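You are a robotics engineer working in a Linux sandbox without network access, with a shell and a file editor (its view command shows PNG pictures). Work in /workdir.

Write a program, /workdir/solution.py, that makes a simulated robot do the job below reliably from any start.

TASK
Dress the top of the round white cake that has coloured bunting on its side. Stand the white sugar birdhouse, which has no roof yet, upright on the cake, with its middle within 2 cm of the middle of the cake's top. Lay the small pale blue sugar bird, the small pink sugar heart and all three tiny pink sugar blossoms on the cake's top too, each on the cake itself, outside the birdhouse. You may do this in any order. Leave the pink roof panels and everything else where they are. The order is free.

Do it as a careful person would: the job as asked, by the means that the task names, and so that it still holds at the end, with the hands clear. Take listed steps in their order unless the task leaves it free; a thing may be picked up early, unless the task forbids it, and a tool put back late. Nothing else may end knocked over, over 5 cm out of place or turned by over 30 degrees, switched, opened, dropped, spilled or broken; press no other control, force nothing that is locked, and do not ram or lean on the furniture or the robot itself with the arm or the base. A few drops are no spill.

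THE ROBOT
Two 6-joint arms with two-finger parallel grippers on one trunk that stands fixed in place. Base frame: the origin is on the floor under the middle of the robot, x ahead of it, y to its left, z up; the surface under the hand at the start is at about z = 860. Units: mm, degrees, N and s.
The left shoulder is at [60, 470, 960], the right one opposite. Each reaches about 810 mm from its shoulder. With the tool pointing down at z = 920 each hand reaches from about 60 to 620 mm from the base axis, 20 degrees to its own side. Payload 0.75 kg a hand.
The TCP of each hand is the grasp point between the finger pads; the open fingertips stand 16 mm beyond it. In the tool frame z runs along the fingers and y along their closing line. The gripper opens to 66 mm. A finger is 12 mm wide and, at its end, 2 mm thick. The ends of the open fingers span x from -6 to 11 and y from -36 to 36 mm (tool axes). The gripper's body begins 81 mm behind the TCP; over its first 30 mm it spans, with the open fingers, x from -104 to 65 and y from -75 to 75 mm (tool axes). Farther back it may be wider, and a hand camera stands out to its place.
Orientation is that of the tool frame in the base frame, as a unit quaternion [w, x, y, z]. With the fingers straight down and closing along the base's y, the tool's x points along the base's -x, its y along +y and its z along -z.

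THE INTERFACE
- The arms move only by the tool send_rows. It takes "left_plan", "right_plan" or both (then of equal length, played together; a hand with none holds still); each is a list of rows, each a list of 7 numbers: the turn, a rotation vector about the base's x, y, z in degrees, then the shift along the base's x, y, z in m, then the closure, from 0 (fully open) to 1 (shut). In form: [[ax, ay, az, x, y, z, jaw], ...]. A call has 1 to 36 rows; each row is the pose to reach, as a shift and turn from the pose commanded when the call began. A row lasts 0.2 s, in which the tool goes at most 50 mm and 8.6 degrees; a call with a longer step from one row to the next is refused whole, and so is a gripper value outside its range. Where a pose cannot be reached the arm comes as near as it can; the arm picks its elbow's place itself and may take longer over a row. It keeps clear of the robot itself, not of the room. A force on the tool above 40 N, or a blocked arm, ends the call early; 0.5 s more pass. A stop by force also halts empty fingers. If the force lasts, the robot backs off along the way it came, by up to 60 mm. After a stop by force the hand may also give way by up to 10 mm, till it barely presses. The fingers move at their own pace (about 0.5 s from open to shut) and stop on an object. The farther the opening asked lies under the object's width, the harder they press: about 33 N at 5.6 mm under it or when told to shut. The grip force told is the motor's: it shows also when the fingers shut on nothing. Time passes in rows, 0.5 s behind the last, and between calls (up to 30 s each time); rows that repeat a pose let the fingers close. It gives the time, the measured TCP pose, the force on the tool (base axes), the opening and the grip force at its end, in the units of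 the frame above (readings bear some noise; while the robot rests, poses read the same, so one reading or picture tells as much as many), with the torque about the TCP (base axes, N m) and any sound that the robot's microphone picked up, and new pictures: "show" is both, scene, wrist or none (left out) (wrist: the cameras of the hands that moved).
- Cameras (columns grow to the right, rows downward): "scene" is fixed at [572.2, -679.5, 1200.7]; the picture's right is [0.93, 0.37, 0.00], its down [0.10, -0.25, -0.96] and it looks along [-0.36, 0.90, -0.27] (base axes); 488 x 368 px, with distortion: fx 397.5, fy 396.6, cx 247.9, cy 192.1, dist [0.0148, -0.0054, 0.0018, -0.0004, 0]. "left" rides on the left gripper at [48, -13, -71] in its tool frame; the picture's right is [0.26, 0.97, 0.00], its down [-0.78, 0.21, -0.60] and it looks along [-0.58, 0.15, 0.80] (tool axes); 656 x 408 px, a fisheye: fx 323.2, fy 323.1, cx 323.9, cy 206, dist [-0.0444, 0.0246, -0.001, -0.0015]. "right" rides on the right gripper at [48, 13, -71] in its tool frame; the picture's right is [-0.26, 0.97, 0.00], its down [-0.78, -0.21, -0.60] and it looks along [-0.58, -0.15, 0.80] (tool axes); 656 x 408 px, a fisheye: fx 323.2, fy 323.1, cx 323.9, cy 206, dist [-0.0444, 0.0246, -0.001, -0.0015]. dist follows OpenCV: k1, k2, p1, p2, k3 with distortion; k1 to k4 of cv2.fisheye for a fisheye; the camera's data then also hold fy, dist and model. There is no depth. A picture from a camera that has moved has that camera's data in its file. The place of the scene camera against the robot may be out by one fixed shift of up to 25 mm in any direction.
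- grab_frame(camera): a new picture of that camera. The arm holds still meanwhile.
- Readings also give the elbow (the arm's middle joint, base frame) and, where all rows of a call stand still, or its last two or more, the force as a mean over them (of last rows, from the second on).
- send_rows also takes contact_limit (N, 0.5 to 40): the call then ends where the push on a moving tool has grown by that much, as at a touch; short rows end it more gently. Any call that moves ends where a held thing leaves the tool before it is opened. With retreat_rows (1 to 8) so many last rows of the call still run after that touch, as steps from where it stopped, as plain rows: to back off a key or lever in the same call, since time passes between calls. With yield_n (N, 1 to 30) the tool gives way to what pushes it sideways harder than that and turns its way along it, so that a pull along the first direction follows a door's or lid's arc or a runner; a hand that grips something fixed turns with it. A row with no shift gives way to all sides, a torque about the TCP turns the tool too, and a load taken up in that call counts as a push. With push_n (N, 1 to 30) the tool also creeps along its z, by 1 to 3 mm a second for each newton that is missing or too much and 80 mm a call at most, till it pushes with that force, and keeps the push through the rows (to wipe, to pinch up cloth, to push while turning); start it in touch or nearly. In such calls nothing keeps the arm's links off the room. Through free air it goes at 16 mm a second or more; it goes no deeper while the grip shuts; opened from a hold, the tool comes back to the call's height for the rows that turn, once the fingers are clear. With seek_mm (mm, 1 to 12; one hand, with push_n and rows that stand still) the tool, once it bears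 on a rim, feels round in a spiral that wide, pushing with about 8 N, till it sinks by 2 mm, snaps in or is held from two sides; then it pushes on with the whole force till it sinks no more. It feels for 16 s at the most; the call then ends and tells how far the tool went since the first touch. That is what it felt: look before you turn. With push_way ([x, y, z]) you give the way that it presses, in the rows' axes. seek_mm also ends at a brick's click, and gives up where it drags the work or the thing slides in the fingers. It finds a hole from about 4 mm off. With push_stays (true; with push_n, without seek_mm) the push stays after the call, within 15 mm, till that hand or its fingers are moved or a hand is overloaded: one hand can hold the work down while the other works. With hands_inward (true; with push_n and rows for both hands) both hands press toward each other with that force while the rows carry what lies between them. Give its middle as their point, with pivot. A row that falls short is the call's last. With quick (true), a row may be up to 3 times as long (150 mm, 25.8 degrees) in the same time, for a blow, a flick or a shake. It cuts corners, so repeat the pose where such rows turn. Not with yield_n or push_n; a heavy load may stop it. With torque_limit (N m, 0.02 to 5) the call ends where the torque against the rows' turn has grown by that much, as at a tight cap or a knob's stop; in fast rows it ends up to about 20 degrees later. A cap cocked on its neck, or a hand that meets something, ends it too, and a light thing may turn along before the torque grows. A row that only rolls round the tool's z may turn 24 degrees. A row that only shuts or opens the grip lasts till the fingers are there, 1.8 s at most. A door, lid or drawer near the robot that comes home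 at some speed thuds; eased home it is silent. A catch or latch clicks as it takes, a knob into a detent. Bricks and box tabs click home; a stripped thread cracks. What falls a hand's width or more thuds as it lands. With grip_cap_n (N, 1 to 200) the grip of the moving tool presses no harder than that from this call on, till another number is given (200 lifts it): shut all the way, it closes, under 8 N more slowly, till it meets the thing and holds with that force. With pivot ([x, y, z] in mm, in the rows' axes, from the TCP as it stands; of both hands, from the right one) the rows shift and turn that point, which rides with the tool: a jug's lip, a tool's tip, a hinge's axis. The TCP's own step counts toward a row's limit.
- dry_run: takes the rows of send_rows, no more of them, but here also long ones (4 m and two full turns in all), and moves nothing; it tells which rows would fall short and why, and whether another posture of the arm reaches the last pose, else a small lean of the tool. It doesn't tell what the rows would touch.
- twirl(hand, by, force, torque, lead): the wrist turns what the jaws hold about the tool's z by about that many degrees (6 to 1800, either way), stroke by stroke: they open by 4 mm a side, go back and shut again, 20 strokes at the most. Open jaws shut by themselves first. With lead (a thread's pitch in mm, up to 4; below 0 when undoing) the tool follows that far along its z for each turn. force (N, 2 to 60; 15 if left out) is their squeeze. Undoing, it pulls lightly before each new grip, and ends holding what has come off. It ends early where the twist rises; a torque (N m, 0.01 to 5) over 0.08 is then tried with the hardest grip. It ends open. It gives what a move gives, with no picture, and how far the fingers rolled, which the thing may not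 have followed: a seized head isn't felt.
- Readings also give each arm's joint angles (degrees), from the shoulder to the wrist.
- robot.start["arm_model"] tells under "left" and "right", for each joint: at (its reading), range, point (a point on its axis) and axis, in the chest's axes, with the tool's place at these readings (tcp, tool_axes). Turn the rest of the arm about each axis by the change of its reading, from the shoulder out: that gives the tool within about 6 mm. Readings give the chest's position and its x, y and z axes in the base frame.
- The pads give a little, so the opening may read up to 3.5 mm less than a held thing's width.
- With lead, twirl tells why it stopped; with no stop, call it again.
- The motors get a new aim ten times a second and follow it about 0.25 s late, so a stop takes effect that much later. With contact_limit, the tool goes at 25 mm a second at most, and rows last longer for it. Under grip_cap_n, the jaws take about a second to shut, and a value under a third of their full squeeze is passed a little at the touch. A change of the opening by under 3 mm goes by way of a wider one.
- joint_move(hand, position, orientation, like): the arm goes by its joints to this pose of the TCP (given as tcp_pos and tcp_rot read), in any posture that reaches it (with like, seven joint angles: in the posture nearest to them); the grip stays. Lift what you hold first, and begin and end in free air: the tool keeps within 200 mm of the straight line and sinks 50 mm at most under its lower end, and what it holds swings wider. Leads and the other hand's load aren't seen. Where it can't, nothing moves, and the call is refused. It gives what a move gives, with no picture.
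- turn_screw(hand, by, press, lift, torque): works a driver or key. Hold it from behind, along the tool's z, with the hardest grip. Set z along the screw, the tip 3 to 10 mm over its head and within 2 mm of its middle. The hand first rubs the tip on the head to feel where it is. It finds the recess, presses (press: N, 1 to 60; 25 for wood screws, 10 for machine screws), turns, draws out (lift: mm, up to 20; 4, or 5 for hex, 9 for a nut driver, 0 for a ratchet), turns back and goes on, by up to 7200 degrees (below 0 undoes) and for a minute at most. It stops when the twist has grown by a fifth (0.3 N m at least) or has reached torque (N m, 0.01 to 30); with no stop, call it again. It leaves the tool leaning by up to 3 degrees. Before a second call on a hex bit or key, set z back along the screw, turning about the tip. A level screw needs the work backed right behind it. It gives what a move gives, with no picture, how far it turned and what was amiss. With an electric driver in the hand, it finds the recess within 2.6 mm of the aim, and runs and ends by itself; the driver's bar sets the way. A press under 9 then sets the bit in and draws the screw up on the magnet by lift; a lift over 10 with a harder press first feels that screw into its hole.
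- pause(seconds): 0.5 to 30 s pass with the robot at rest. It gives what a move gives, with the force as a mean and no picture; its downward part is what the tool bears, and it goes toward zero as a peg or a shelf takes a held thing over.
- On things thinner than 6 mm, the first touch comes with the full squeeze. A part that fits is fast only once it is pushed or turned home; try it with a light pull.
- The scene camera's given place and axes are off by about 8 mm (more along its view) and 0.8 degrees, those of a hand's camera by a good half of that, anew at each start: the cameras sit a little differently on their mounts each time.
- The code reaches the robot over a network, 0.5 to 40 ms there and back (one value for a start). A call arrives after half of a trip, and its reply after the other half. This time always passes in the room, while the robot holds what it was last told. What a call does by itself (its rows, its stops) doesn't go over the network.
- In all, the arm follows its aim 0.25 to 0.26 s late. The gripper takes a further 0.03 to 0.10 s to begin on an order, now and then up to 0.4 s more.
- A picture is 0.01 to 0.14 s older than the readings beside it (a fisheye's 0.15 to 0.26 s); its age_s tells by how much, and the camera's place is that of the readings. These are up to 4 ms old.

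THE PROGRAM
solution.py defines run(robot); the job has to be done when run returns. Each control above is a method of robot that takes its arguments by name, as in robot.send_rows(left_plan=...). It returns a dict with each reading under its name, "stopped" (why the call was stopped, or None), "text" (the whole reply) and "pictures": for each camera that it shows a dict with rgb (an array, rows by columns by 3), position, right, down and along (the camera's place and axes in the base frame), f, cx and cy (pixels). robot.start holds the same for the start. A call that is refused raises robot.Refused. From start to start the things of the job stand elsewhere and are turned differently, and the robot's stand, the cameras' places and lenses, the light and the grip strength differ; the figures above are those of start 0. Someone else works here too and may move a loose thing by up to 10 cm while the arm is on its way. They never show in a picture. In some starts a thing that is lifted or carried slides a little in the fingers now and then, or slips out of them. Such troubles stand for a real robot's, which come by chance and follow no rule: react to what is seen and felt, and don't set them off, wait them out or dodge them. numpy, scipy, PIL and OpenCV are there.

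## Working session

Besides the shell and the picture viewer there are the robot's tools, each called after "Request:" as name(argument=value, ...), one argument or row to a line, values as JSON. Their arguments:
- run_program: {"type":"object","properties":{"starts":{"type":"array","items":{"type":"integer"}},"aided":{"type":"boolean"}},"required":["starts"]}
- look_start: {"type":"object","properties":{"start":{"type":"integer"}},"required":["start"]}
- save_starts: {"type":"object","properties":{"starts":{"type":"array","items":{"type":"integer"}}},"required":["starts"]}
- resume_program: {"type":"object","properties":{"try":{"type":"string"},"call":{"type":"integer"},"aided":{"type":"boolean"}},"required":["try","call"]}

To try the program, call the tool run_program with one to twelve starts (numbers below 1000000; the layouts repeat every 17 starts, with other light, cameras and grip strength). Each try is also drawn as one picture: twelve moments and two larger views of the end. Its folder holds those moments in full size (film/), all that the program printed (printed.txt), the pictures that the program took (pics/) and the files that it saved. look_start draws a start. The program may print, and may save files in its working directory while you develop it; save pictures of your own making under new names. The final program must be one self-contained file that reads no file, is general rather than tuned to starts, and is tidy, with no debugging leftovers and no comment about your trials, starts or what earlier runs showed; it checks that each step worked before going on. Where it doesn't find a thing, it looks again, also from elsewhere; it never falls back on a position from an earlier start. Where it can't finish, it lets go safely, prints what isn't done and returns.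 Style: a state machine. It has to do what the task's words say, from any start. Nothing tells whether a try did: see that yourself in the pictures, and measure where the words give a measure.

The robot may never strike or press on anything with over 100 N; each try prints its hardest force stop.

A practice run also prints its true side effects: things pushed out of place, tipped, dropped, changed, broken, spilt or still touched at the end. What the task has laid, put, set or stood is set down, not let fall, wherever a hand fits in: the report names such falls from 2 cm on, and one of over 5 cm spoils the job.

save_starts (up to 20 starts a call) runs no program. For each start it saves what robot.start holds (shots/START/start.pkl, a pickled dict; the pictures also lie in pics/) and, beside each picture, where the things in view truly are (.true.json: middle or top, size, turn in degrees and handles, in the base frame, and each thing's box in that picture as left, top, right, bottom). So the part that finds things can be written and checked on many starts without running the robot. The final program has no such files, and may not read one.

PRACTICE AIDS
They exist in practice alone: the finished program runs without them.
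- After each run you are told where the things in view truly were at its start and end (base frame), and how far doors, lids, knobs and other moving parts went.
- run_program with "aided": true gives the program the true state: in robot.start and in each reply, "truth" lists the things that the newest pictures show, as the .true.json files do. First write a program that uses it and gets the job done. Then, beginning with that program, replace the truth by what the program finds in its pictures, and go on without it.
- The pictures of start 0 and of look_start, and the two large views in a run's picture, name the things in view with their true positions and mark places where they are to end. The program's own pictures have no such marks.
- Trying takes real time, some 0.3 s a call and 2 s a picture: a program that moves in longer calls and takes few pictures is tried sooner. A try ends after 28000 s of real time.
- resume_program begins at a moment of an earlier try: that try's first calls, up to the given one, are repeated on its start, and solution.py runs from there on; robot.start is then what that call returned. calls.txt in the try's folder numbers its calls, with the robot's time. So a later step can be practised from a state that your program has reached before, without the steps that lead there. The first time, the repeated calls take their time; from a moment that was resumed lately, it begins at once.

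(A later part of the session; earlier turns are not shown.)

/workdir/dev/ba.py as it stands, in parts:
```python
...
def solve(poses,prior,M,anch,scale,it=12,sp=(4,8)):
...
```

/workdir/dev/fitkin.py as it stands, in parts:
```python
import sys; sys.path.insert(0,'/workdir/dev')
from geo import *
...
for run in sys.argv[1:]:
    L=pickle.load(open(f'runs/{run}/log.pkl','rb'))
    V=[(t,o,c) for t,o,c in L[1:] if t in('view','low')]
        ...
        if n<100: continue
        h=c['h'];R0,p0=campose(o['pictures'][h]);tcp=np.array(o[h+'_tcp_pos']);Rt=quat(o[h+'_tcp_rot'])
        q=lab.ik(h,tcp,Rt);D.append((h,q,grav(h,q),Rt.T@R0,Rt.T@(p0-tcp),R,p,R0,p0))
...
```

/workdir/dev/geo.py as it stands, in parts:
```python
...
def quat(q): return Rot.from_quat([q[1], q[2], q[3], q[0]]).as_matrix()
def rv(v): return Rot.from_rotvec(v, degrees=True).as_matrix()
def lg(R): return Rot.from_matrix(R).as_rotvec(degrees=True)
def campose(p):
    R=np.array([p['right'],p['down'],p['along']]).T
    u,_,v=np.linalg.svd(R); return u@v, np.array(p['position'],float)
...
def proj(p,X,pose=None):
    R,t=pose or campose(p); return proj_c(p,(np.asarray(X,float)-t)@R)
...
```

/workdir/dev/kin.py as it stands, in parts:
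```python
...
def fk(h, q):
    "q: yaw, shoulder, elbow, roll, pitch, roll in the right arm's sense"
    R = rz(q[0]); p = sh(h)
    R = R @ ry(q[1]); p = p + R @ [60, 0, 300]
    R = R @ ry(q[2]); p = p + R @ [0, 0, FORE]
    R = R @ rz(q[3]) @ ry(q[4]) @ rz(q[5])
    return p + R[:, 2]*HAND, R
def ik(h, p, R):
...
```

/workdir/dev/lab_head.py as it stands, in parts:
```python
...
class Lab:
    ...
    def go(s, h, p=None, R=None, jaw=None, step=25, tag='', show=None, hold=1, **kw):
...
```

View /tmp/a.png

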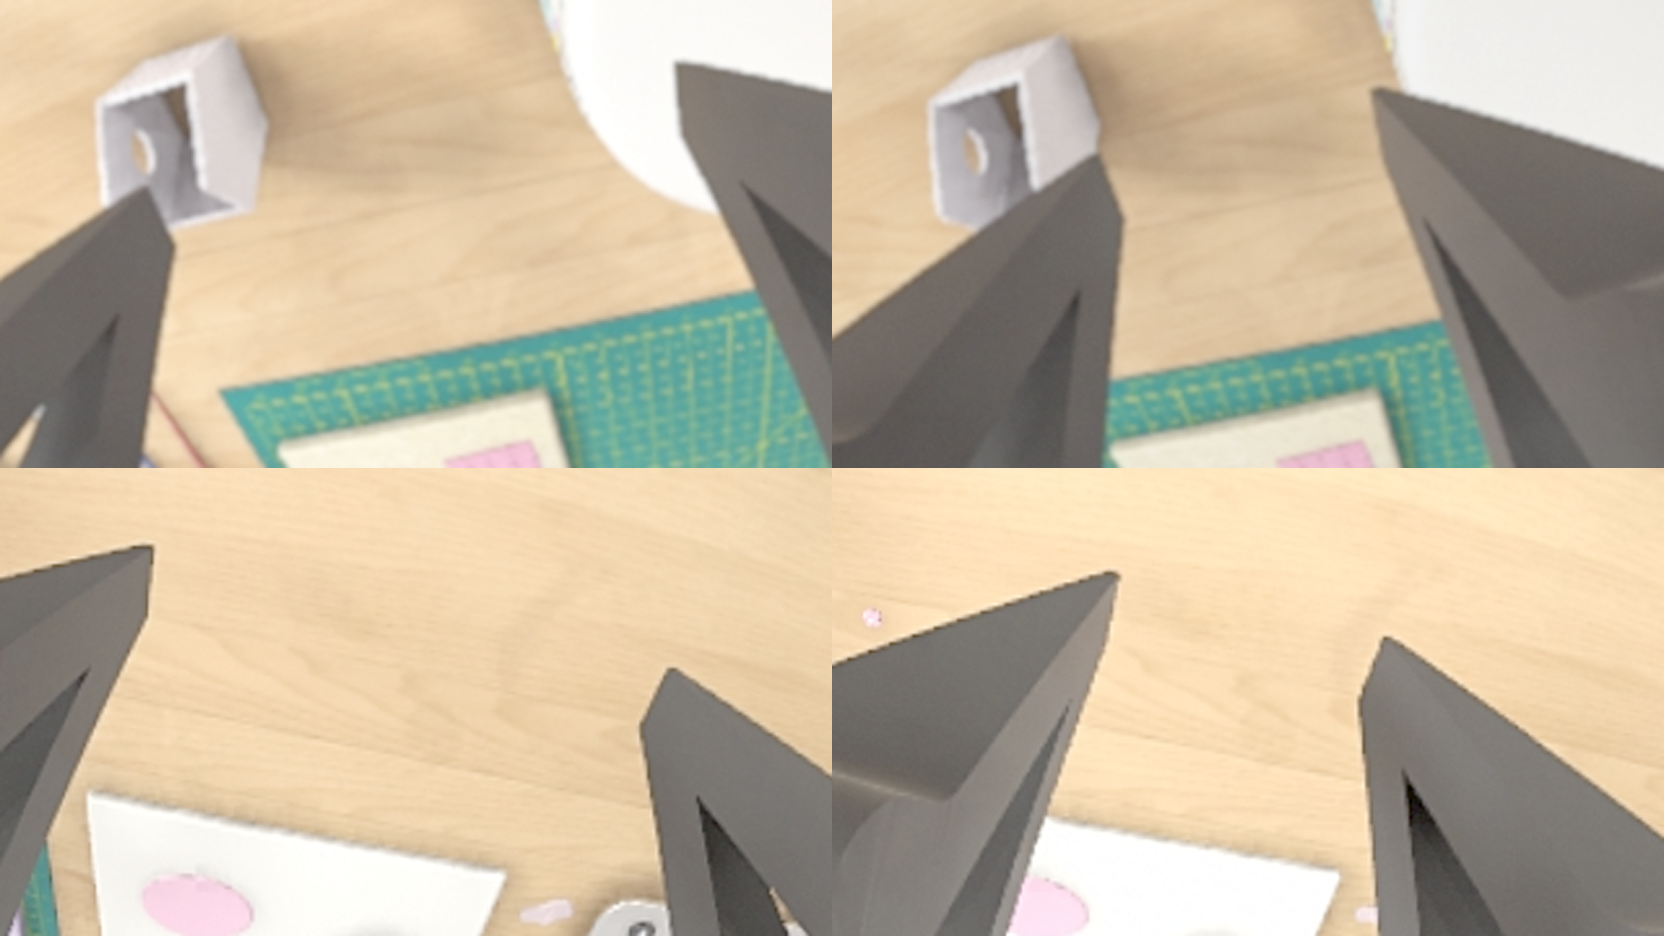

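View /tmp/b.png

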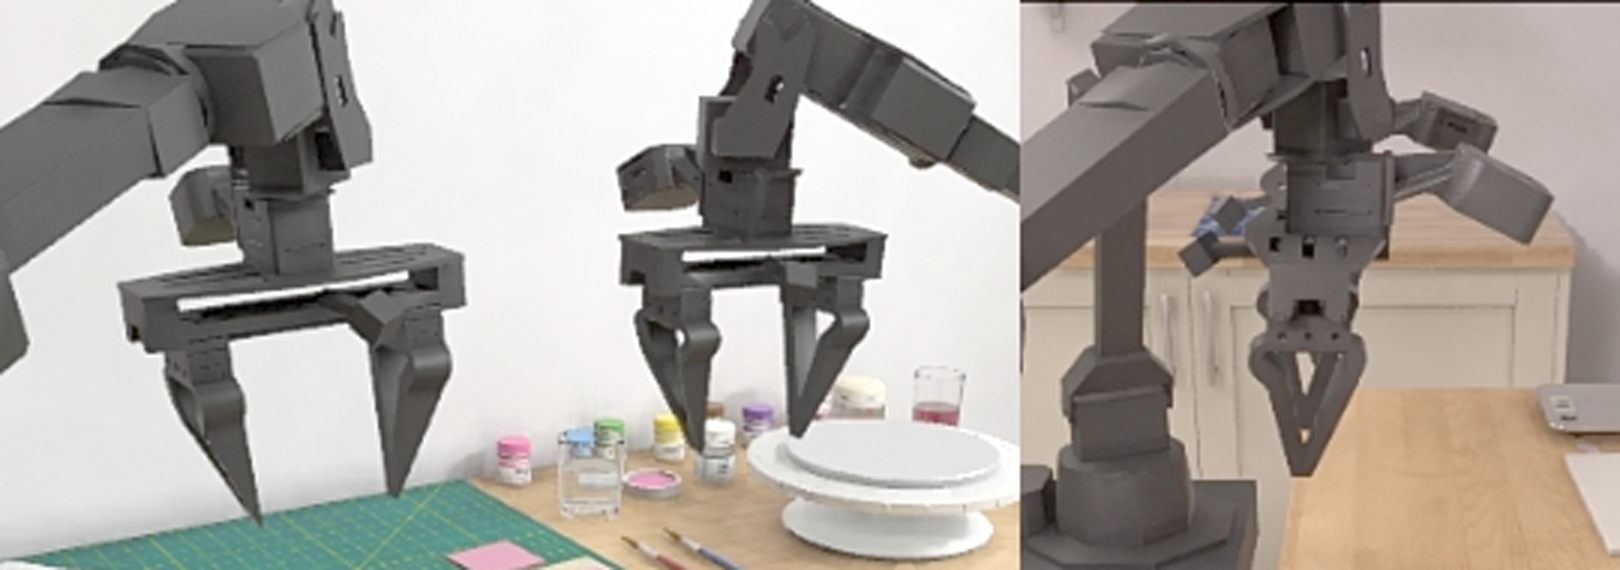

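```bash
cd /workdir; cat > dev/fing.py <<'E'
import sys; sys.path.insert(0,'/workdir/dev')
from geo import *
from scipy.ndimage import map_coordinates
D=[]  # (group, hand, pic, width)
for i in range(17):
    s=pickle.load(open(f'shots/{i}/start.pkl','rb'))
    for h in('left','right'):
        D.append(((i,h),h,s['pictures'][h],s[h+'_width'],s))
for run,i in(('004_start1',1),('004_start10',10)):
    L=pickle.load(open(f'runs/{run}/log.pkl','rb'))
    k=0
    for t,o,c in L[1:]:
        if t=='jaw' and o[c['h']+'_width']>25 or t=='low' and (k:=k+1)%6==0: D.append(((i,c['h']),c['h'],o['pictures'][c['h']],o[c['h']+'_width'],o))
M={}
for h in('left','right'):
    Rs=[];ts=[]
    for g,hh,p,w,o in D:
        if hh==h:
            R,t=campose(p);Rt=quat(o[h+'_tcp_rot']);Rs.append(Rt.T@R);ts.append(Rt.T@(t-o[h+'_tcp_pos']))
    M[h]=(Rot.from_matrix(Rs).mean().as_matrix(),np.mean(ts,0));print(h,M[h][0].round(4).tolist(),M[h][1],lg(M[h][0]))
def edges(G,w):
    xa,xb,th,s1,s2,s3,toe,dw=G;E=[]
    for s in(-1,1):
        y=w/2+dw
        E.append(([xa,s*(y+th),16],[xa+s1*28,s*(y+th+s2*28),-12],np.linspace(.12,1,14),s))
        E.append(([xb,s*y,16],[xa,s*y,16],np.linspace(.2,.8,6),s))
        E.append(([xb-s3*36,s*(y+toe*36),-20],[xb,s*y,16],np.linspace(0,.9,14),s))
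    P=np.vstack([np.array(a)+np.outer(k,np.subtract(b,a)) for a,b,k,s in E]);T=np.vstack([np.tile(np.subtract(b,a)*s,(len(k),1)) for a,b,k,s in E])
    return P,T/np.linalg.norm(T,axis=1)[:,None]
def pose(h,m): return rv(m[:3])@M[h][0],M[h][1]+m[3:]
def look(p,h,m,G,w,rad):
    P,T=edges(G,w);uv=proj(p,P,pose(h,m));t=proj(p,P+T*.1,pose(h,m))-uv;t/=np.linalg.norm(t,axis=1)[:,None]
    n=np.c_[t[:,1],-t[:,0]]
    g=p['rgb'].astype(np.float32).max(-1)
    s=np.arange(-rad-3,rad+3.01,.25);Q=uv[:,None]+s[None,:,None]*n[:,None]
    v=map_coordinates(g,[Q[...,1],Q[...,0]],order=1,mode='nearest')
    d=(v[:,24:]-v[:,:-24])/(v[:,24:]+v[:,:-24]+20)*(v[:,:-24]<90);k=d.argmax(1);ok=d.max(1)>.2;off=[]
    for a,kk in zip(v,k):
        ins=a[kk];j=kk+np.argmax(a[kk:kk+25]>(ins+a[kk+24])/2);j=max(j,1)
        j0=max(j-12,0);j1=min(j+12,len(a)-1);seg=(a[j0:j1+1]-a[j0])/(a[j1]-a[j0]+1e-6)
        off.append(s[j1]-np.trapezoid(seg.clip(0,1),dx=.25))
    return uv+np.array(off)[:,None]*n,n,ok
groups=sorted({d[0] for d in D});m={g:np.zeros(6) for g in groups}
G=np.array([8,-2,1.5,.3,.45,.3,0,0.])
def res(d,mm,G,ob):
    P,_=edges(G,d[3]);return (((proj(d[2],P,pose(d[1],mm))-ob[0])*ob[1]).sum(1)*ob[2])
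pr=np.array([1/.5]*3+[1/5]*3)
for d in D[:34]:
    for rad in(35,20,10):
        ob=look(d[2],d[1],m[d[0]],G,d[3],rad)
        m[d[0]]=least_squares(lambda x:np.r_[res(d,x,G,ob)/3,x*pr],m[d[0]],loss='cauchy').x
from scipy.sparse import lil_matrix
for rad in(12,8,5,3,3):
    OB=[look(d[2],d[1],m[d[0]],G,d[3],rad) for d in D];n=len(OB[0][0])
    def f(x):
        mm=dict(zip(groups,x[8:].reshape(-1,6)))
        return np.concatenate([res(d,mm[d[0]],x[:8],ob)/.7 for d,ob in zip(D,OB)]+[(x[8:].reshape(-1,6)*pr).ravel()*.5])
    S=lil_matrix((n*len(D)+6*len(groups),8+6*len(groups)))
    for k,d in enumerate(D): j=groups.index(d[0]);S[k*n:k*n+n,:8]=1;S[k*n:k*n+n,8+6*j:14+6*j]=1
    for j in range(6*len(groups)): S[n*len(D)+j,8+j]=1
    s=least_squares(f,np.r_[G,np.concatenate([m[g] for g in groups])],loss='soft_l1',jac_sparsity=S,x_scale='jac',max_nfev=30)
    G=s.x[:8];m=dict(zip(groups,s.x[8:].reshape(-1,6)));r=f(s.x)[:n*len(D)]*.7
    print(rad,G.round(3).tolist(),np.percentile(abs(r[r!=0]),[50,90]))
A=np.array([m[g] for g in groups]);print('mean',A.mean(0),'std',A.std(0),'max',abs(A).max(0))
for g in((1,'right'),(1,'left'),(10,'right'),(10,'left')):print(g,m[g])
r=r.reshape(len(D),n);print(np.nanmedian(np.where(r==0,np.nan,r),0))
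d=D[5];im=cv2.resize(d[2]['rgb'][...,::-1],None,fx=2,fy=2)
for u in proj(d[2],edges(G,d[3])[0],pose(d[1],m[d[0]])): cv2.circle(im,(int(u[0]*2+1),int(u[1]*2+1)),2,(0,0,255),-1)
cv2.imwrite('/tmp/a.png',im)
E
time python3 dev/fing.py
```

```text
left [[0.2558, -0.7759, -0.5766], [0.9667, 0.2054, 0.1526], [0.0, -0.5965, 0.8026]] [ 48.01 -12.71 -70.28] [-31.14 -23.97  72.45]
right [[-0.2563, -0.7755, -0.577], [0.9666, -0.2052, -0.1537], [0.0008, -0.5971, 0.8022]] [ 48.14  12.75 -70.84] [-25.66 -33.43 100.8 ]
12 [9.515, 0.112, 2.191, 0.196, 0.437, 0.371, 0.105, 0.085] [0.13 0.42]
8 [9.523, -0.296, 2.079, 0.201, 0.431, 0.363, 0.099, 0.081] [0.1  0.32]
5 [9.495, -0.313, 2.087, 0.199, 0.435, 0.362, 0.099, 0.049] [0.1  0.31]
3 [9.025, -0.759, 2.142, 0.2, 0.433, 0.36, 0.098, 0.01] [0.1  0.29]
3 [8.984, -0.793, 2.156, 0.201, 0.433, 0.36, 0.098, 0.009] [0.1  0.29]
mean [-0.13 -0.03 -0.04  0.44  0.37 -0.16] std [0.29 0.23 0.3  3.72 2.37 4.72] max [ 0.72  0.51  0.84  9.36  5.02 10.16]
(1, 'right') [ 0.27 -0.45  0.15 -3.25  1.4   9.78]
(1, 'left') [ 0.17  0.09 -0.05 -5.7   1.96  3.57]
(10, 'right') [ 0.24  0.03 -0.08  2.69 -1.03 -1.72]
(10, 'left') [ 0.03 -0.51  0.21  5.69 -1.41 -3.45]
[-0.02 -0.05  0.    0.01  0.02  0.01 -0.    0.04 -0.01 -0.01  0.01  0.06  0.    0.04 -0.01  0.02 -0.01  0.01 -0.    0.05 -0.    0.01 -0.   -0.03  0.05 -0.01  0.    0.05  0.01  0.07  0.04  0.04  0.02
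 -0.03 -0.01  0.01  0.01  0.05 -0.01 -0.03 -0.    0.   -0.02 -0.06 -0.03 -0.04 -0.04 -0.03 -0.02 -0.03  0.    0.1   0.06  0.04  0.01  0.05  0.   -0.02  0.02 -0.04  0.02  0.02  0.01 -0.02 -0.03 -0.04
 -0.03 -0.02]
real	1m21.326s
user	1m20.976s
sys	0m0.316s
```

```bash
cd /workdir; cat dev/lab_head.py dev/kin.py > solution.py; cat >> solution.py <<'E'
import builtins
def run(robot):
    L = Lab(robot); h='left'; P=builtins.print; out=[]
    def qm(o): return ik(h,np.array(o[h+'_tcp_pos']),quat(o[h+'_tcp_rot']))
    def jgo(q,tag,**kw):
        builtins.print=lambda *a,**k:None
        o=L.go(h,*fk(h,q),tag=tag,**kw); builtins.print=P
        out.append((tag,q.copy(),qm(o),np.array(o[h+'_tcp_pos']),np.array(o[h+'_wrist_force']),o['stopped'])); return o
    try:
        p=np.array([440,250,1000.]);R=pose(-30,15)
        x,y,z,w=Rot.from_matrix(R).as_quat()
        o=robot.joint_move(hand=h,position=p.tolist(),orientation=[w,x,y,z]); P(o['text'][:900])
        L.p[h]=p;L.R[h]=R
        q0=ik(h,p,R); P(q0, qm(o)-q0)
        for k in range(3): jgo(q0,'rest')
        for s in [0.3]*7+[-0.3]*14+[0.3]*7:
            q0=q0+s; jgo(q0,'all')
        for s in (1.5,-3,3,-1.5):
            q0=q0+s; jgo(q0,'big'); jgo(q0,'rest',hold=4)
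        jgo(ik(h,np.array([440,250,900.]),R),'down',jaw=0.6)
        for z in range(896,854,-2): jgo(ik(h,np.array([440,250,z*1.]),R),'down')
        jgo(ik(h,np.array([440,250,z*1.]),R),'close',jaw=1.0,hold=4)
        jgo(ik(h,np.array([440,250,z*1.]),R),'open',jaw=0.6,hold=4)
        for z in range(860,900,4): jgo(ik(h,np.array([440,250,z*1.]),R),'up')
    finally:
        builtins.print=P
        pickle.dump(out,open('out.pkl','wb'))
E
```

```text
(no output)
```

Request:
run_program(
  starts=[1],
)

```text
start 1: the program ran to its end; ended at 74 s after 74 calls; force stops 1, the hardest at 48 N; side effects: none; picture: runs/005_start1/film.png
truly, at the start (base frame, mm): sugar bird middle [363.0, 326.0, 862.0], turned 58.0 degrees; display cake top top [340.0, 50.0, 960.0], turned -90.0 degrees; sugar blossom middle [235.0, -180.0, 862.0], turned 166.0 degrees; sugar blossom middle [296.0, -180.0, 862.0], turned -172.0 degrees; sugar blossom middle [409.0, 167.0, 862.0], turned 37.0 degrees; sugar heart middle [332.0, 160.0, 861.0], turned 104.0 degrees; sugar birdhouse middle [387.0, -236.0, 905.0], turned 0.0 degrees; display cake middle [340.0, 50.0, 910.0], turned -90.0 degrees; sugar roof panel middle [642.0, -103.0, 877.0], turned -84.0 degrees
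truly, at the end (base frame, mm): sugar bird middle [363.0, 326.0, 862.0], turned 58.0 degrees; display cake top top [340.0, 50.0, 960.0], turned -90.0 degrees; sugar blossom middle [235.0, -180.0, 862.0], turned 166.0 degrees; sugar blossom middle [296.0, -180.0, 862.0], turned -172.0 degrees; sugar blossom middle [409.0, 167.0, 862.0], turned 37.0 degrees; sugar heart middle [332.0, 160.0, 861.0], turned 104.0 degrees; sugar birdhouse middle [387.0, -236.0, 905.0], turned 0.0 degrees; drying pad middle [635.0, 245.0, 869.0], turned -94.0 degrees; display cake middle [340.0, 50.0, 910.0], turned -90.0 degrees; sugar disc middle [660.0, 247.0, 876.0], turned -90.0 degrees; gum paste sheet middle [590.0, 460.0, 872.0]; rolling board middle [595.0, 515.0, 865.0], turned -88.0 degrees; blossom plunger cutter middle [785.0, 395.0, 877.0], turned -90.0 degrees; cutting mat middle [767.0, 50.0, 861.0], turned -90.0 degrees; rolling pin middle [716.0, 520.0, 872.0], turned -92.0 degrees; sugar roof panel middle [642.0, -103.0, 877.0], turned -84.0 degrees
clock: 1.6
left_tcp_pos: [439.8, 247.6, 984.4]
left_tcp_rot: [0.106, 0.257, 0.96, -0.028]
left_wrist_force: [14.4, -9.5, 2.9]
left_torque: [0.1, 0.32, 0.06]
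left_width: 65.9
left_grasp_force: 0.0
left_joint angles: [30.4, 8.7, 0.0, 94.5, -0.1, 64.3, 0.3]
left_elbow: [150.1, 417.7, 1250.3]
right_tcp_pos: [275.1, -92.8, 1130.2]
right_tcp_rot: [-0.004, -0.001, 1.0, -0.005]
right_wrist_force: [-3.8, -8.4, -8.8]
right_torque: [0.36, -0.27, -0.03]
right_width: 65.9
right_grasp_force: 0.1
right_joint angles: [60.3, 19.5, 0.0, 49.6, 0.1, 111.6, 60.2]
right_elbow: [136.6, -333.6, 1223.0]
chest position: [-0.1, 0.0, 960.0]
chest axes: [[1.0, 0.0, 0.0], [0.0, 1.0, 0.0], [0.0, 0.0, 1.0]]
[-30.08   6.41  94.82   0.02  63.77  -0.09] [-0.34  2.24 -0.33  0.13  0.51 -0.41]
```

```bash
cd /workdir; python3 - <<'E'
import pickle,numpy as np,sys
sys.path.insert(0,'dev')
import lab
out=pickle.load(open('runs/005_start1/out.pkl','rb'));q0=out[0][1]
for t,q,m,p,F,s in out:
    if t in('all','rest','big'): print(t,round((q-q0)[0],1),m-q0,s or '')
    else: print(t,round(lab.fk('left',q)[0][2]),m-q,p,F,s or '')
E
```

```text
rest 0.0 [-0.22  2.17 -0.2  -0.    0.31 -0.13] 
rest 0.0 [-0.21  2.14 -0.17 -0.    0.3  -0.13] 
rest 0.0 [-0.2   2.09 -0.11 -0.    0.3  -0.12] 
all 0.3 [0.12 2.07 0.49 0.26 0.27 0.22] 
all 0.6 [0.31 2.01 0.8  0.64 0.35 0.29] 
all 0.9 [0.76 1.99 0.96 0.76 0.75 0.91] 
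all 1.2 [1.08 1.98 1.17 0.92 1.08 1.29] 
all 1.5 [1.24 2.02 1.41 1.46 1.53 1.36] 
all 1.8 [1.73 1.99 1.76 1.5  1.68 1.83] 
all 2.1 [2.06 2.26 1.81 1.73 2.24 2.05] 
all 1.8 [1.97 2.26 2.04 1.93 1.83 1.89] 
all 1.5 [1.65 2.21 2.1  1.58 1.5  1.46] 
all 1.2 [1.45 2.25 1.98 1.28 1.39 1.37] 
all 0.9 [1.24 2.24 1.77 0.74 0.89 1.23] 
all 0.6 [0.73 2.25 1.32 0.76 0.71 0.64] 
all 0.3 [0.43 2.23 1.02 0.12 0.39 0.34] 
all 0.0 [ 0.27  2.15  0.65 -0.09  0.32  0.24] 
all -0.3 [-0.03  1.81  0.26 -0.23  0.03 -0.09] 
all -0.6 [-0.58  1.66 -0.04 -0.17 -0.13 -0.66] 
all -0.9 [-0.66  1.34 -0.34 -1.01 -0.46 -0.65] 
all -1.2 [-1.04  0.93 -0.56 -0.98 -0.83 -1.13] 
all -1.5 [-1.18  0.48 -0.69 -1.65 -1.17 -1.38] 
all -1.8 [-1.64  0.43 -1.41 -1.64 -1.18 -1.83] 
all -2.1 [-1.99  0.02 -1.47 -1.71 -1.76 -2.2 ] 
all -1.8 [-2.01 -0.01 -1.55 -1.46 -1.94 -2.3 ] 
all -1.5 [-1.67 -0.03 -1.53 -1.44 -1.53 -2.  ] 
all -1.2 [-1.27 -0.15 -0.92 -1.51 -1.5  -1.47] 
all -0.9 [-0.91 -0.06 -0.88 -1.38 -1.05 -0.56] 
all -0.6 [-0.62 -0.04 -0.74 -1.02 -0.59 -0.2 ] 
all -0.3 [-0.5  -0.12  0.07 -0.46 -0.69 -0.28] 
all 0.0 [-0.02  0.16  0.17  0.18 -0.05 -0.27] 
big 1.5 [1.37 1.59 1.46 1.23 1.24 1.49] 
rest 1.5 [1.38 1.53 1.65 1.23 1.12 1.49] 
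big -1.5 [-1.39  0.37 -0.35 -1.22 -1.42 -1.47] 
rest -1.5 [-1.37  0.28 -0.38 -1.27 -1.55 -1.44] 
big 1.5 [1.53 1.8  1.32 1.31 1.68 1.71] 
rest 1.5 [1.56 1.76 1.47 1.31 1.57 1.73] 
big 0.0 [ 0.33  1.87  0.78 -0.04  0.24  0.29] 
rest 0.0 [ 0.33  1.82  0.7  -0.    0.26  0.27] 
down 900 [-0.12  0.21  0.21  0.03  0.06 -0.36] [438.1 250.1 897.2] [ 2.9 -0.9  5.9] 
down 896 [-0.19  0.2   0.18  0.1  -0.   -0.47] [438.3 249.6 893.5] [ 3.  -0.8  6.9] 
down 894 [-0.15  0.22  0.16  0.09  0.   -0.42] [438.5 249.8 891.5] [ 2.6 -1.3  5.8] 
down 892 [-0.15  0.08  0.21  0.09  0.09 -0.43] [438.1 250.  890.2] [ 3.8 -2.3  5.9] 
down 890 [-0.17  0.16  0.16  0.07  0.05 -0.29] [438.3 249.7 887.9] [ 2.6 -1.2  5.5] 
down 888 [-0.2   0.08  0.09  0.24  0.22 -0.42] [438.3 249.9 886.7] [ 2.6 -3.2  6.4] 
down 886 [-0.2   0.09 -0.05  0.19  0.47 -0.39] [438.3 249.8 885.2] [ 1.3 -1.7  5.5] 
down 884 [-0.21  0.18 -0.15  0.24  0.36 -0.44] [439.  249.4 883.1] [ 2.5 -1.3  5.7] 
down 882 [-0.18  0.23 -0.23  0.23  0.39 -0.41] [439.4 249.4 881.1] [ 3.3 -2.1  6.3] 
down 880 [-0.18  0.24 -0.15  0.24  0.31 -0.41] [439.2 249.5 878.7] [ 1.9 -2.6  6.1] 
down 878 [-0.15  0.14 -0.13  0.23  0.39 -0.38] [439.1 249.8 877.3] [ 1.9 -3.8  6.4] 
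down 876 [-0.14  0.08 -0.2   0.22  0.52 -0.37] [439.2 249.8 876. ] [ 0.3 -1.3 10. ] 
down 874 [-0.14 -0.14 -0.28  0.27  0.7  -0.4 ] [439.4 249.8 875.9] [ 1.9 -3.5 16.2] 
down 872 [-0.15 -0.39 -0.29  0.32  0.86 -0.43] [439.4 249.9 875.8] [ 2.3 -1.8 17.7] 
down 870 [-0.12 -0.72 -0.21  0.23  0.85 -0.35] [439.4 249.9 875.8] [-1.7  0.3 20. ] 
down 868 [-0.14 -0.98 -0.23  0.31  1.03 -0.54] [439.4 249.9 875.8] [-3.4  1.1 23.9] 
down 866 [-0.1  -1.24 -0.26  0.2   1.17 -0.53] [439.5 249.9 875.8] [-8.4  5.1 25.8] 
down 864 [-0.1  -1.43 -0.41  0.22  1.5  -0.65] [439.7 249.9 875.7] [-9.9  5.2 29.8] 
down 862 [-0.06 -1.76 -0.3   0.13  1.48 -0.55] [439.7 250.  875.7] [-9.2  5.1 32.8] 
down 860 [-0.05 -2.03 -0.37  0.17  1.7  -0.57] [439.9 250.1 875.9] [-11.6   5.   37.6] 
down 858 [-0.1  -2.33 -0.43  0.21  2.06 -0.76] [439.5 250.  876.2] [-3.4  1.8  0.3] stopped in row 2 (left hand): the force on the tool passed its limit at 48 N (the readings are from after the stop); the commanded pose is now the measured one
down 856 [-0.15 -2.6  -0.49  0.45  2.31 -0.97] [439.6 250.1 876.3] [-5.  3.  1.] 
close 856 [-0.06 -2.59 -0.49  0.22  2.28 -0.61] [439.8 250.2 876.3] [-2.1  2.8  2.1] 
open 856 [-0.15 -2.53 -0.57  0.62  2.36 -1.08] [440.  250.3 876.2] [-3.   2.3  1.8] 
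up 860 [-0.14 -2.09 -0.36  0.54  1.82 -0.91] [439.7 250.4 876.2] [-2.1  1.1 -1.4] 
up 864 [-0.14 -1.65 -0.19  0.47  1.79 -0.87] [438.1 251.1 876. ] [-2.8  1.7 -6.4] 
up 868 [-0.23 -1.22 -0.23  0.65  1.9  -1.09] [437.2 251.4 876.8] [-3.8  2.  -8.1] 
up 872 [-0.24 -0.92 -0.04  0.67  1.78 -1.12] [436.1 252.  877.7] [-0.3  0.6 -9.8] 
up 876 [-0.22 -0.76 -0.3   0.66  1.87 -1.09] [437.  251.6 881.7] [-1.5  0.9 -9.8] 
up 880 [-0.2  -0.69 -0.46  0.6   2.09 -1.05] [437.1 251.6 885.9] [-1.1  1.6 -9.4] 
up 884 [-0.2  -0.7  -0.49  0.59  2.13 -1.04] [437.1 251.6 890.1] [-1.1  1.7 -9.6] 
up 888 [-0.23 -0.57 -0.53  0.6   2.04 -1.06] [437.3 251.3 893.4] [-1.1  1.2 -9.2] 
up 892 [-0.26 -0.56 -0.64  0.6   2.15 -1.09] [437.4 251.  897.9] [-1.2  1.7 -9.5] 
up 896 [-0.26 -0.61 -0.53  0.63  1.95 -1.07] [437.4 251.1 901.8] [-0.6  0.2 -8.1] 
```

```bash
mkdir -p /workdir/src; cd /workdir; cat > src/a_geometry.py <<'E'
"""Dress the cake: lay five sugar decorations on it and stand the birdhouse in their middle.

The arms' readings are off by some degrees, so the program first calibrates itself: each hand
camera against its own fingers, and the joints against the grain of the table. Every thing is
found in the hand cameras' pictures, looked at again before it is taken, set down by touch and
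looked for on the cake afterwards. Lengths are in mm, angles in degrees, all in the base frame.
"""
import itertools
from dataclasses import dataclass

import cv2
import numpy as np
from scipy.ndimage import map_coordinates
from scipy.optimize import least_squares, minimize
from scipy.spatial.transform import Rotation

SIDE = {"left": 1, "right": -1}
UP = np.array([0.0, 0.0, 1.0])
TABLE = 860.0
MAT_THICKNESS = 3.0


# ------------------------------------------------------------------ geometry and kinematics

UPPER_ARM = np.array([60.0, 0.0, 300.0])
FOREARM = 300.0
HAND = 199.8
TIP_Z, TIP_NEAR, TIP_FAR = 16.0, 8.6, -1.2      # the fingertips' edge, in tool axes
FULL_OPENING = 66.0


def turn(vector):
    return Rotation.from_rotvec(vector, degrees=True).as_matrix()


def turn_vector(matrix):
    return Rotation.from_matrix(matrix).as_rotvec(degrees=True)


def about_y(angle):
    c, s = np.cos(np.radians(angle)), np.sin(np.radians(angle))
    return np.array([[c, 0, s], [0, 1, 0], [-s, 0, c]])


def about_z(angle):
    c, s = np.cos(np.radians(angle)), np.sin(np.radians(angle))
    return np.array([[c, -s, 0], [s, c, 0], [0, 0, 1]])


def heading(angle):
    return about_z(angle)[:2, 0]


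def bearing(vector):
    return np.degrees(np.arctan2(vector[1], vector[0]))


def wrap(angle, period=360.0):
    return (angle + period / 2) % period - period / 2


def norm(vectors):
    return np.linalg.norm(vectors, axis=-1)


def tool_axes(yaw, lean):
    """Fingers down, then leant to point towards the bearing yaw; they close across it."""
    return about_z(yaw) @ about_y(180 - lean)


def shoulder(hand):
    return np.array([60.0, 470.0 * SIDE[hand], 960.0])


def forward(hand, q):
    """The TCP and the tool's axes at six joint angles."""
    axes = about_z(q[0]) @ about_y(q[1])
    point = shoulder(hand) + axes @ UPPER_ARM
    axes = axes @ about_y(q[2])
    point = point + axes[:, 2] * FOREARM
    axes = axes @ about_z(q[3]) @ about_y(q[4]) @ about_z(q[5])
    return point + axes[:, 2] * HAND, axes


def inverse(hand, tcp, axes):
    """The joint angles for a pose; the arm comes out stretched where that is too far."""
    wrist = tcp - axes[:, 2] * HAND - shoulder(hand)
    upper, span = norm(UPPER_ARM), norm(wrist)
    crook = np.degrees(np.arctan2(UPPER_ARM[0], UPPER_ARM[2]))
    bend, rise = np.degrees(np.arccos(np.clip(
        [(span ** 2 - upper ** 2 - FOREARM ** 2) / (2 * upper * FOREARM),
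         (span ** 2 + upper ** 2 - FOREARM ** 2) / (2 * upper * span)], -1, 1)))
    swing = bearing(wrist)
    lift = np.degrees(np.arctan2(norm(wrist[:2]), wrist[2])) - rise - crook
    m = (about_z(swing) @ about_y(lift + bend + crook)).T @ axes
    wrist_angles = np.degrees([np.arctan2(m[1, 2], m[0, 2]), np.arccos(np.clip(m[2, 2], -1, 1)),
                               np.arctan2(m[2, 1], -m[2, 0])])
    return np.array([swing, lift, bend + crook, *wrist_angles])


def comfortable(q):
    """Whether joint angles keep well away from the stretched arm and from every limit."""
    return 40 < q[2] < 160 and abs(q[3]) < 70 and 20 < q[4] < 118 and abs(q[5]) < 155


def read_joints(hand, reply):
    w, x, y, z = reply[hand + "_tcp_rot"]
    return inverse(hand, np.array(reply[hand + "_tcp_pos"]),
                   Rotation.from_quat([x, y, z, w]).as_matrix())


E
cat > src/b_camera.py <<'E'
# ------------------------------------------------------------------ pictures and calibration

GRID_ORIGIN = np.array([150.0, -640.0])         # the part of the table that is mapped
GRID_SIZE = np.array([700.0, 1280.0])


def table_grid(step, z=TABLE, origin=GRID_ORIGIN, size=GRID_SIZE):
    x, y = np.meshgrid(*(np.arange(o, o + s, step) for o, s in zip(origin, size)), indexing="ij")
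    return np.stack([x, y, np.full_like(x, z)], -1).astype(np.float32)


def blur(image, sigma):
    return cv2.GaussianBlur(image, (0, 0), sigma)


def disc(radius):
    return cv2.getStructuringElement(cv2.MORPH_ELLIPSE, (2 * radius + 1, 2 * radius + 1))


def finger_sections(opening, side):
    """Corners of a finger's cross-sections from its tip to its carriage, in tool axes."""
    shape = ((0, -1.2, 8.6, 0.0, 2.2), (30, -12, 19.5, 1.0, 15.5), (50, -21, 28, 1.0, 28),
             (66, -24, 31, 1.0, 32), (76, -20, 26, 1.0, 30))
    return np.array([[[x, side * (opening / 2 + y), TIP_Z - height]
                      for x in (far, near) for y in (inner, outer)]
                     for height, far, near, inner, outer in shape])


def finger_edges(opening):
    """Points on the fingers' outline as the hand camera sees it, and the outline's direction."""
    points, directions = [], []
    for side in (-1, 1):
        def at(x, y, height):
            return np.array([x, side * (opening / 2 + y), TIP_Z - height])
        for a, b, shares in ((at(TIP_NEAR, 2.16, 0), at(14.2, 14.3, 28), np.linspace(0.12, 1, 14)),
                             (at(TIP_FAR, 0, 0), at(TIP_NEAR, 0, 0), np.linspace(0.2, 0.8, 6)),
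                             (at(-14.2, 3.5, 36), at(TIP_FAR, 0, 0), np.linspace(0, 0.9, 14))):
            points.append(a + np.outer(shares, b - a))
            directions.append(np.tile(side * (b - a) / norm(b - a), (len(shares), 1)))
    return np.vstack(points), np.vstack(directions)


class View:
    """A hand camera's picture. The calibration keeps its pose (place, axes) up to date."""

    def __init__(self, hand, reply):
        picture = reply["pictures"][hand]
        self.hand, self.rgb = hand, picture["rgb"]
        self.focal = np.array([picture["f"], picture["fy"]], np.float32)
        self.centre = np.array([picture["cx"], picture["cy"]], np.float32)
        self.lens = [float(k) for k in picture["dist"]]
        self.opening = reply[hand + "_width"]
        self.joints = read_joints(hand, reply)
        self.place = np.array(picture["position"], float)
        self.axes = Rotation.from_matrix(
            np.array([picture[name] for name in ("right", "down", "along")]).T).as_matrix()
        tcp, axes = forward(hand, self.joints)
        self.given_mount = axes.T @ (self.place - tcp), axes.T @ self.axes
        self.slack = np.zeros(6)        # the turn and shift that the arm's model leaves over
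        self.free = None                # the pixels that the fingers don't hide
        self.grain = None

    def stretch(self, angle):
        t, k = angle * angle, self.lens
        return 1 + t * (k[0] + t * (k[1] + t * (k[2] + t * k[3])))

    def pixels_of_local(self, points):
        radius = np.hypot(points[..., 0], points[..., 1]) + 1e-9
        angle = np.minimum(np.arctan2(radius, points[..., 2]), 1.6)
        scale = angle * self.stretch(angle) / radius
        return points[..., :2] * scale[..., None] * self.focal + self.centre

    def local(self, points):
        return (points - self.place.astype(points.dtype)) @ self.axes.astype(points.dtype)

    def pixels(self, points):
        return self.pixels_of_local(self.local(np.asarray(points)))

    def on_plane(self, pixels, z):
        """Where the rays of pixels meet the level plane z."""
        flat = (np.asarray(pixels, float) - self.centre) / self.focal
        radius = angle = norm(flat)[..., None] + 1e-9
        for _ in range(6):
            angle = radius / self.stretch(angle)
        rays = np.concatenate([np.sin(angle) * flat / radius, np.cos(angle)], -1) @ self.axes.T
        return self.place + rays * (z - self.place[2]) / np.minimum(rays[..., 2:], -1e-3)

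    def sample(self, image, points):
        """An image's values at a two-dimensional array of points; 0 outside the picture."""
        where = self.pixels(points).astype(np.float32)
        return cv2.remap(image, where[..., 0], where[..., 1], cv2.INTER_LINEAR)

    def shows(self, points):
        return self.sample(self.free, np.asarray(points, float).reshape(1, -1, 3))[0] > 0.99

    def footprint(self, points):
        """About how many mm of a level surface one pixel covers at points."""
        away = points - self.place.astype(points.dtype)
        return (away * away).sum(-1) / np.abs(away[..., 2]) / self.focal[0]

    def mask_fingers(self, mount):
        lit = cv2.dilate(self.rgb.max(-1), disc(2)) > 12
        hidden = (~lit).astype(np.uint8)
        for side in (-1, 1):
            sections = (finger_sections(self.opening, side) - mount[0]) @ mount[1]
            for pair in zip(sections, sections[1:]):
                hull = cv2.convexHull(self.pixels_of_local(np.vstack(pair)).astype(np.int32))
                cv2.fillConvexPoly(hidden, hull, 1)
        self.free = 1 - cv2.dilate(hidden, disc(3)).astype(np.float32)

    def surfaces(self):
        """Masks of the bare wood and of the green cutting mat."""
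        r, g, b = cv2.split(blur(self.rgb.astype(np.float32), 1))
        wood = ((r > 70) & (r > g) & (g > 1.08 * b) & (r > 1.2 * b)).astype(np.uint8)
        mat = ((g > 1.15 * r) & (g > 45)).astype(np.uint8)
        return (cv2.morphologyEx(wood, cv2.MORPH_OPEN, disc(3)),
                cv2.morphologyEx(mat, cv2.MORPH_CLOSE, disc(2)))


def fit_mount(views):
    """The camera's place and axes on the tool, from the fingers' outline in its pictures."""
    place = np.mean([view.given_mount[0] for view in views], 0)
    axes = Rotation.from_matrix([view.given_mount[1] for view in views]).mean().as_matrix()
    view = views[0]
    bright = np.median([v.rgb.max(-1) for v in views], 0)
    points, directions = finger_edges(np.mean([v.opening for v in views]))

    def project(change, tool_points):
        return view.pixels_of_local((tool_points - place - change[3:]) @ turn(change[:3]) @ axes)

    change = np.zeros(6)
    for reach in (45, 25, 12, 6, 3, 3):
        pixels = project(change, points)
        along = project(change, points + 0.1 * directions) - pixels
        outward = along[:, ::-1] * [1, -1] / norm(along)[:, None]
        steps = np.arange(-reach - 3, reach + 3.1, 0.25)
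        probes = pixels[:, None] + steps[:, None] * outward[:, None]
        values = map_coordinates(bright, [probes[..., 1], probes[..., 0]], order=1, mode="nearest")
        windows = np.lib.stride_tricks.sliding_window_view(values, 25, axis=1)
        dark, light = windows[..., 0], windows[..., -1]
        contrast = (light - dark) / (light + dark + 20) * (dark < 110)
        best = contrast.argmax(1)
        edge = windows[np.arange(len(best)), best]
        lit_share = np.clip((edge - edge[:, :1]) / (edge[:, -1:] - edge[:, :1] + 1e-6), 0, 1)
        found = pixels + (steps[best] + 6.125 - 0.25 * lit_share.sum(1))[:, None] * outward
        weight = (contrast.max(1) > 0.2) / max(0.5, reach / 10)
        change = least_squares(
            lambda c: np.r_[((project(c, points) - found) * outward).sum(1) * weight,
                            c[:3] / 0.4, c[3:] / 8], change, loss="soft_l1").x
    return place + change[3:], turn(change[:3]) @ axes


class Grain:
    """The fine pattern of wood and mat that a view shows, laid flat on the table's plane."""

    def __init__(self, view, step):
        self.view, self.step, self.place, self.axes = view, step, view.place, view.axes
        grid = table_grid(step)
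        wood, mat = view.surfaces()
        usable = cv2.erode((wood | mat) * view.free, disc(2))
        shade = np.log(view.rgb.sum(-1, dtype=np.float32) + 20)
        both = view.sample(cv2.merge([shade, usable, mat.astype(np.float32)]), grid)
        self.seen = ((both[..., 1] > 0.99) & (view.footprint(grid) < 2.6)).astype(np.float32)
        self.on_mat = both[..., 2] > 0.5
        fine, wide = (blur(both[..., 0] * self.seen, mm / step) / (blur(self.seen, mm / step) + 1e-6)
                      for mm in (1.0, 5.0))
        self.pattern = (fine - wide) * self.seen

    def rays(self, cells):
        points = np.c_[GRID_ORIGIN + cells * self.step, np.full(len(cells), TABLE)]
        return (points - self.place) @ self.axes

    def overlap(self, other):
        return float((self.seen[::6, ::6] * other.seen[::6, ::6]).sum())

    def match(self, other, reach):
        """Patches that both show, as a Tie, or None."""
        half, reach = int(24 / self.step), int(reach / self.step)
        shared = cv2.blur(self.seen * other.seen, (2 * half + 1, 2 * half + 1))
        edge, found = half + reach, []
        for i, j in itertools.product(*(range(edge, n - edge, half + 2) for n in shared.shape)):
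            if shared[i, j] < 0.85:
                continue
            score = cv2.matchTemplate(
                other.pattern[i - edge:i + edge + 1, j - edge:j + edge + 1],
                self.pattern[i - half:i + half + 1, j - half:j + half + 1], cv2.TM_CCOEFF_NORMED)
            _, best, _, (col, row) = cv2.minMaxLoc(score)
            if best < 0.6 or min(row, col) < 1 or max(row, col) >= 2 * reach:
                continue
            s = score[row - 1:row + 2, col - 1:col + 2].astype(float)
            cross = (s[2, 0] + s[0, 2] - s[2, 2] - s[0, 0]) / 4
            curve = np.array([[2 * best - s[0, 1] - s[2, 1], cross],
                              [cross, 2 * best - s[1, 0] - s[1, 2]]])
            sharpness, ways = np.linalg.eigh(curve)
            if sharpness[0] < 1e-4:
                continue
            rest = np.linalg.solve(curve, [(s[2, 1] - s[0, 1]) / 2, (s[1, 2] - s[1, 0]) / 2])
            if abs(rest).max() < 1.5:
                weight = ways * np.sqrt(np.minimum(sharpness / (1.02 - best), 1)) @ ways.T
                found.append(((i, j), rest + (i + row - reach, j + col - reach), weight,
                              TABLE + MAT_THICKNESS * self.on_mat[i, j]))
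        if len(found) < 4:
            return None
        here, there, weights, heights = map(np.array, zip(*found))
        return Tie((self.view, other.view), (self.rays(here), other.rays(there)), weights, heights)


@dataclass
class Tie:
    """Rays of two views that meet the table in the same points."""
    views: tuple
    rays: tuple
    weights: np.ndarray
    heights: np.ndarray


class Calibration:
    """Each arm's joint offsets and camera mount, adjusted so that all pictures agree."""

    OFFSET_SPREAD = np.array([0.4, 0.5, 0.6, 3.0, 3.0, 3.0])
    SLACK_SPREAD = np.array([0.1, 0.1, 0.1, 0.5, 0.5, 0.7])

    def __init__(self, views):
        self.views, self.ties = list(views), []
        self.offsets = {hand: np.zeros(6) for hand in SIDE}
        self.mounts = {hand: fit_mount([v for v in views if v.hand == hand]) for hand in SIDE}
        for view in views:
            view.mask_fingers(self.mounts[view.hand])
            self.locate(view)
        for step, reach, tolerance in ((2.0, 36, 3.0), (1.25, 6, 0.5)):
            self.maps = [Grain(view, step) for view in views]
            pairs = {tuple(sorted((i, j))) for i, grain in enumerate(self.maps)
                     for j in self.neighbours(grain, 6) if i != j}
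            self.ties = list(filter(None, (self.maps[i].match(self.maps[j], reach)
                                           for i, j in sorted(pairs))))
            self.adjust(tolerance, 12)

    def add(self, view):
        view.mask_fingers(self.mounts[view.hand])
        self.locate(view)
        grain = Grain(view, self.maps[0].step)
        ties = list(filter(None, (grain.match(self.maps[j], 6) for j in self.neighbours(grain, 3))))
        self.views.append(view)
        self.ties += ties
        if ties:
            self.adjust(0.5, 4)

    def neighbours(self, grain, count):
        return np.argsort([-grain.overlap(other) for other in self.maps])[:count]

    def camera(self, hand, joints):
        tcp, axes = forward(hand, joints)
        return tcp + axes @ self.mounts[hand][0], axes @ self.mounts[hand][1]

    def locate(self, view):
        place, axes = self.camera(view.hand, view.joints + self.offsets[view.hand])
        view.place, view.axes = place + view.slack[3:], turn(view.slack[:3]) @ axes

    def joint_effects(self, view):
        """The camera's turn and shift for a degree of each joint."""
        joints = view.joints + self.offsets[view.hand]
        place, axes = self.camera(view.hand, joints)
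        moved = [self.camera(view.hand, joints + 0.01 * unit) for unit in np.eye(6)]
        return np.array([np.r_[turn_vector(a @ axes.T), p - place] for p, a in moved]).T / 0.01

    @staticmethod
    def landing(view, rays, heights):
        """Where rays meet the table, and how that changes with the camera's turn and shift."""
        rays = rays @ view.axes.T
        rays = rays * ((heights - view.place[2]) / rays[:, 2])[:, None]
        slide = np.zeros((len(rays), 2, 3))
        slide[:, :, :2] = np.eye(2)
        slide[:, :, 2] = -rays[:, :2] / rays[:, 2:]
        swing = np.radians(np.cross(rays[:, None], slide))
        return (view.place + rays)[:, :2], np.concatenate([swing, slide], -1)

    def adjust(self, tolerance, rounds):
        """Robust Gauss-Newton on the joint offsets and on each view's slack."""
        arm_at = {hand: 6 * i + np.arange(6) for i, hand in enumerate(SIDE)}
        view_at = {view: 12 + 6 * i + np.arange(6) for i, view in enumerate(self.views)}
        stiffness = np.r_[np.tile(self.OFFSET_SPREAD, 2),
                          np.tile(self.SLACK_SPREAD, len(self.views))] ** -2.0
        for _ in range(rounds):
            state = np.concatenate([self.offsets[h] for h in SIDE] + [v.slack for v in self.views])
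            effects = {view: np.c_[self.joint_effects(view), np.eye(6)] for view in self.views}
            normal, slope = np.diag(stiffness), stiffness * state
            for tie in self.ties:
                (a, da), (b, db) = (self.landing(view, rays, tie.heights)
                                    for view, rays in zip(tie.views, tie.rays))
                miss = (tie.weights @ (a - b)[..., None])[..., 0]
                trust = 1.5 / tolerance / np.sqrt(1 + (2 * norm(miss) / tolerance) ** 2)
                rows = np.concatenate([da @ effects[tie.views[0]], -db @ effects[tie.views[1]]], -1)
                rows = (tie.weights @ rows * trust[:, None, None]).reshape(-1, 24)
                at = np.concatenate([np.r_[arm_at[v.hand], view_at[v]] for v in tie.views])
                np.add.at(normal, np.ix_(at, at), rows.T @ rows)
                np.add.at(slope, at, rows.T @ (miss * trust[:, None]).ravel())
            state = state - np.linalg.solve(normal, slope)
            self.offsets = {hand: state[arm_at[hand]] for hand in SIDE}
            for view in self.views:
                view.slack = state[view_at[view]]
                self.locate(view)


E
cat > dev/test_cal.py <<'E'
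import sys,pickle,time
exec(open('/workdir/src/a_geometry.py').read()+open('/workdir/src/b_camera.py').read())
np.set_printoptions(precision=2,suppress=True,linewidth=200)
for run in ('004_start1','004_start10'):
    L=pickle.load(open(f'runs/{run}/log.pkl','rb'))
    V={h:[View(h,o) for t,o,c in L[1:] if t in('view','low') and c['h']==h] for h in SIDE}
    key=V['left'][:13:3]+V['right'][:5]
    t=time.time();C=Calibration(key);print(time.time()-t,len(C.ties),sum(len(t.heights) for t in C.ties))
    for h in SIDE: print(h,C.offsets[h],C.mounts[h][0])
    t=time.time()
    rest=[v for h in SIDE for v in V[h] if v not in key]
    for v in rest: C.add(v)
    print((time.time()-t)/len(rest))
    for h in SIDE: print(h,C.offsets[h])
    S=np.array([v.slack for v in C.views]);print('slack',S.std(0),abs(S).max(0))
    T={}
    for o in L[0][1]['truth']:
        if o['name'] in('sugar blossom','sugar heart','sugar bird'): T[tuple(o['centre'])]=o
    ims=[]
    for c in T:
        vs=sorted([v for v in C.views if v.shows([c])[0]],key=lambda v:v.footprint(np.array(c)))[:8]
        g=table_grid(0.3,863,np.array(c[:2])-24,[48,48])
        row=[v.sample(v.rgb,g)[:160,:160] for v in vs]
        for im in row: cv2.drawMarker(im,(80,80),(0,255,0),0,6)
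        ims.append(np.hstack(row))
    cv2.imwrite(f'/tmp/{run}.png',np.vstack(ims)[...,::-1])
    pickle.dump([(v.hand,v.place,v.axes,v.rgb,v.free) for v in C.views],open(f'/tmp/{run}.pkl','wb'))
v=C.views[0];w=C.views[5]
cv2.imwrite('/tmp/a.png',np.hstack([(u.rgb*(0.5+0.5*u.free[...,None])+60*(1-u.free[...,None])*[1,0,0]).astype(np.uint8) for u in (v,w)])[...,::-1])
E
python3 dev/test_cal.py
```

```text
3.843306541442871 28 855
left [ 0.11 -0.41  0.12 -0.2  -1.72 -4.11] [ 41.69 -10.93 -66.75]
right [ 0.37  0.03 -0.04 -0.3  -2.48 -0.8 ] [ 44.15  13.99 -60.93]
0.5512578863846628
left [ 0.24 -0.35  0.13 -0.3  -1.75 -3.96]
right [ 0.3   0.15 -0.33 -0.32 -2.24 -0.86]
slack [0.1  0.15 0.09 0.32 0.32 0.52] [0.27 0.37 0.18 0.77 0.77 1.07]
4.249354839324951 25 744
left [ 0.3  -0.56  0.55 -2.52 -2.58  2.36] [ 53.07 -14.37 -73.77]
right [ 0.47 -0.2   0.28 -2.51 -0.43  0.46] [ 50.32  11.88 -72.86]
0.9425738087067237
left [ 0.37 -0.44  0.38 -2.61 -2.53  2.53]
right [ 0.45 -0.16  0.18 -2.48 -0.34  0.54]
slack [0.09 0.14 0.07 0.31 0.33 0.41] [0.22 0.28 0.14 0.72 1.14 0.99]
```

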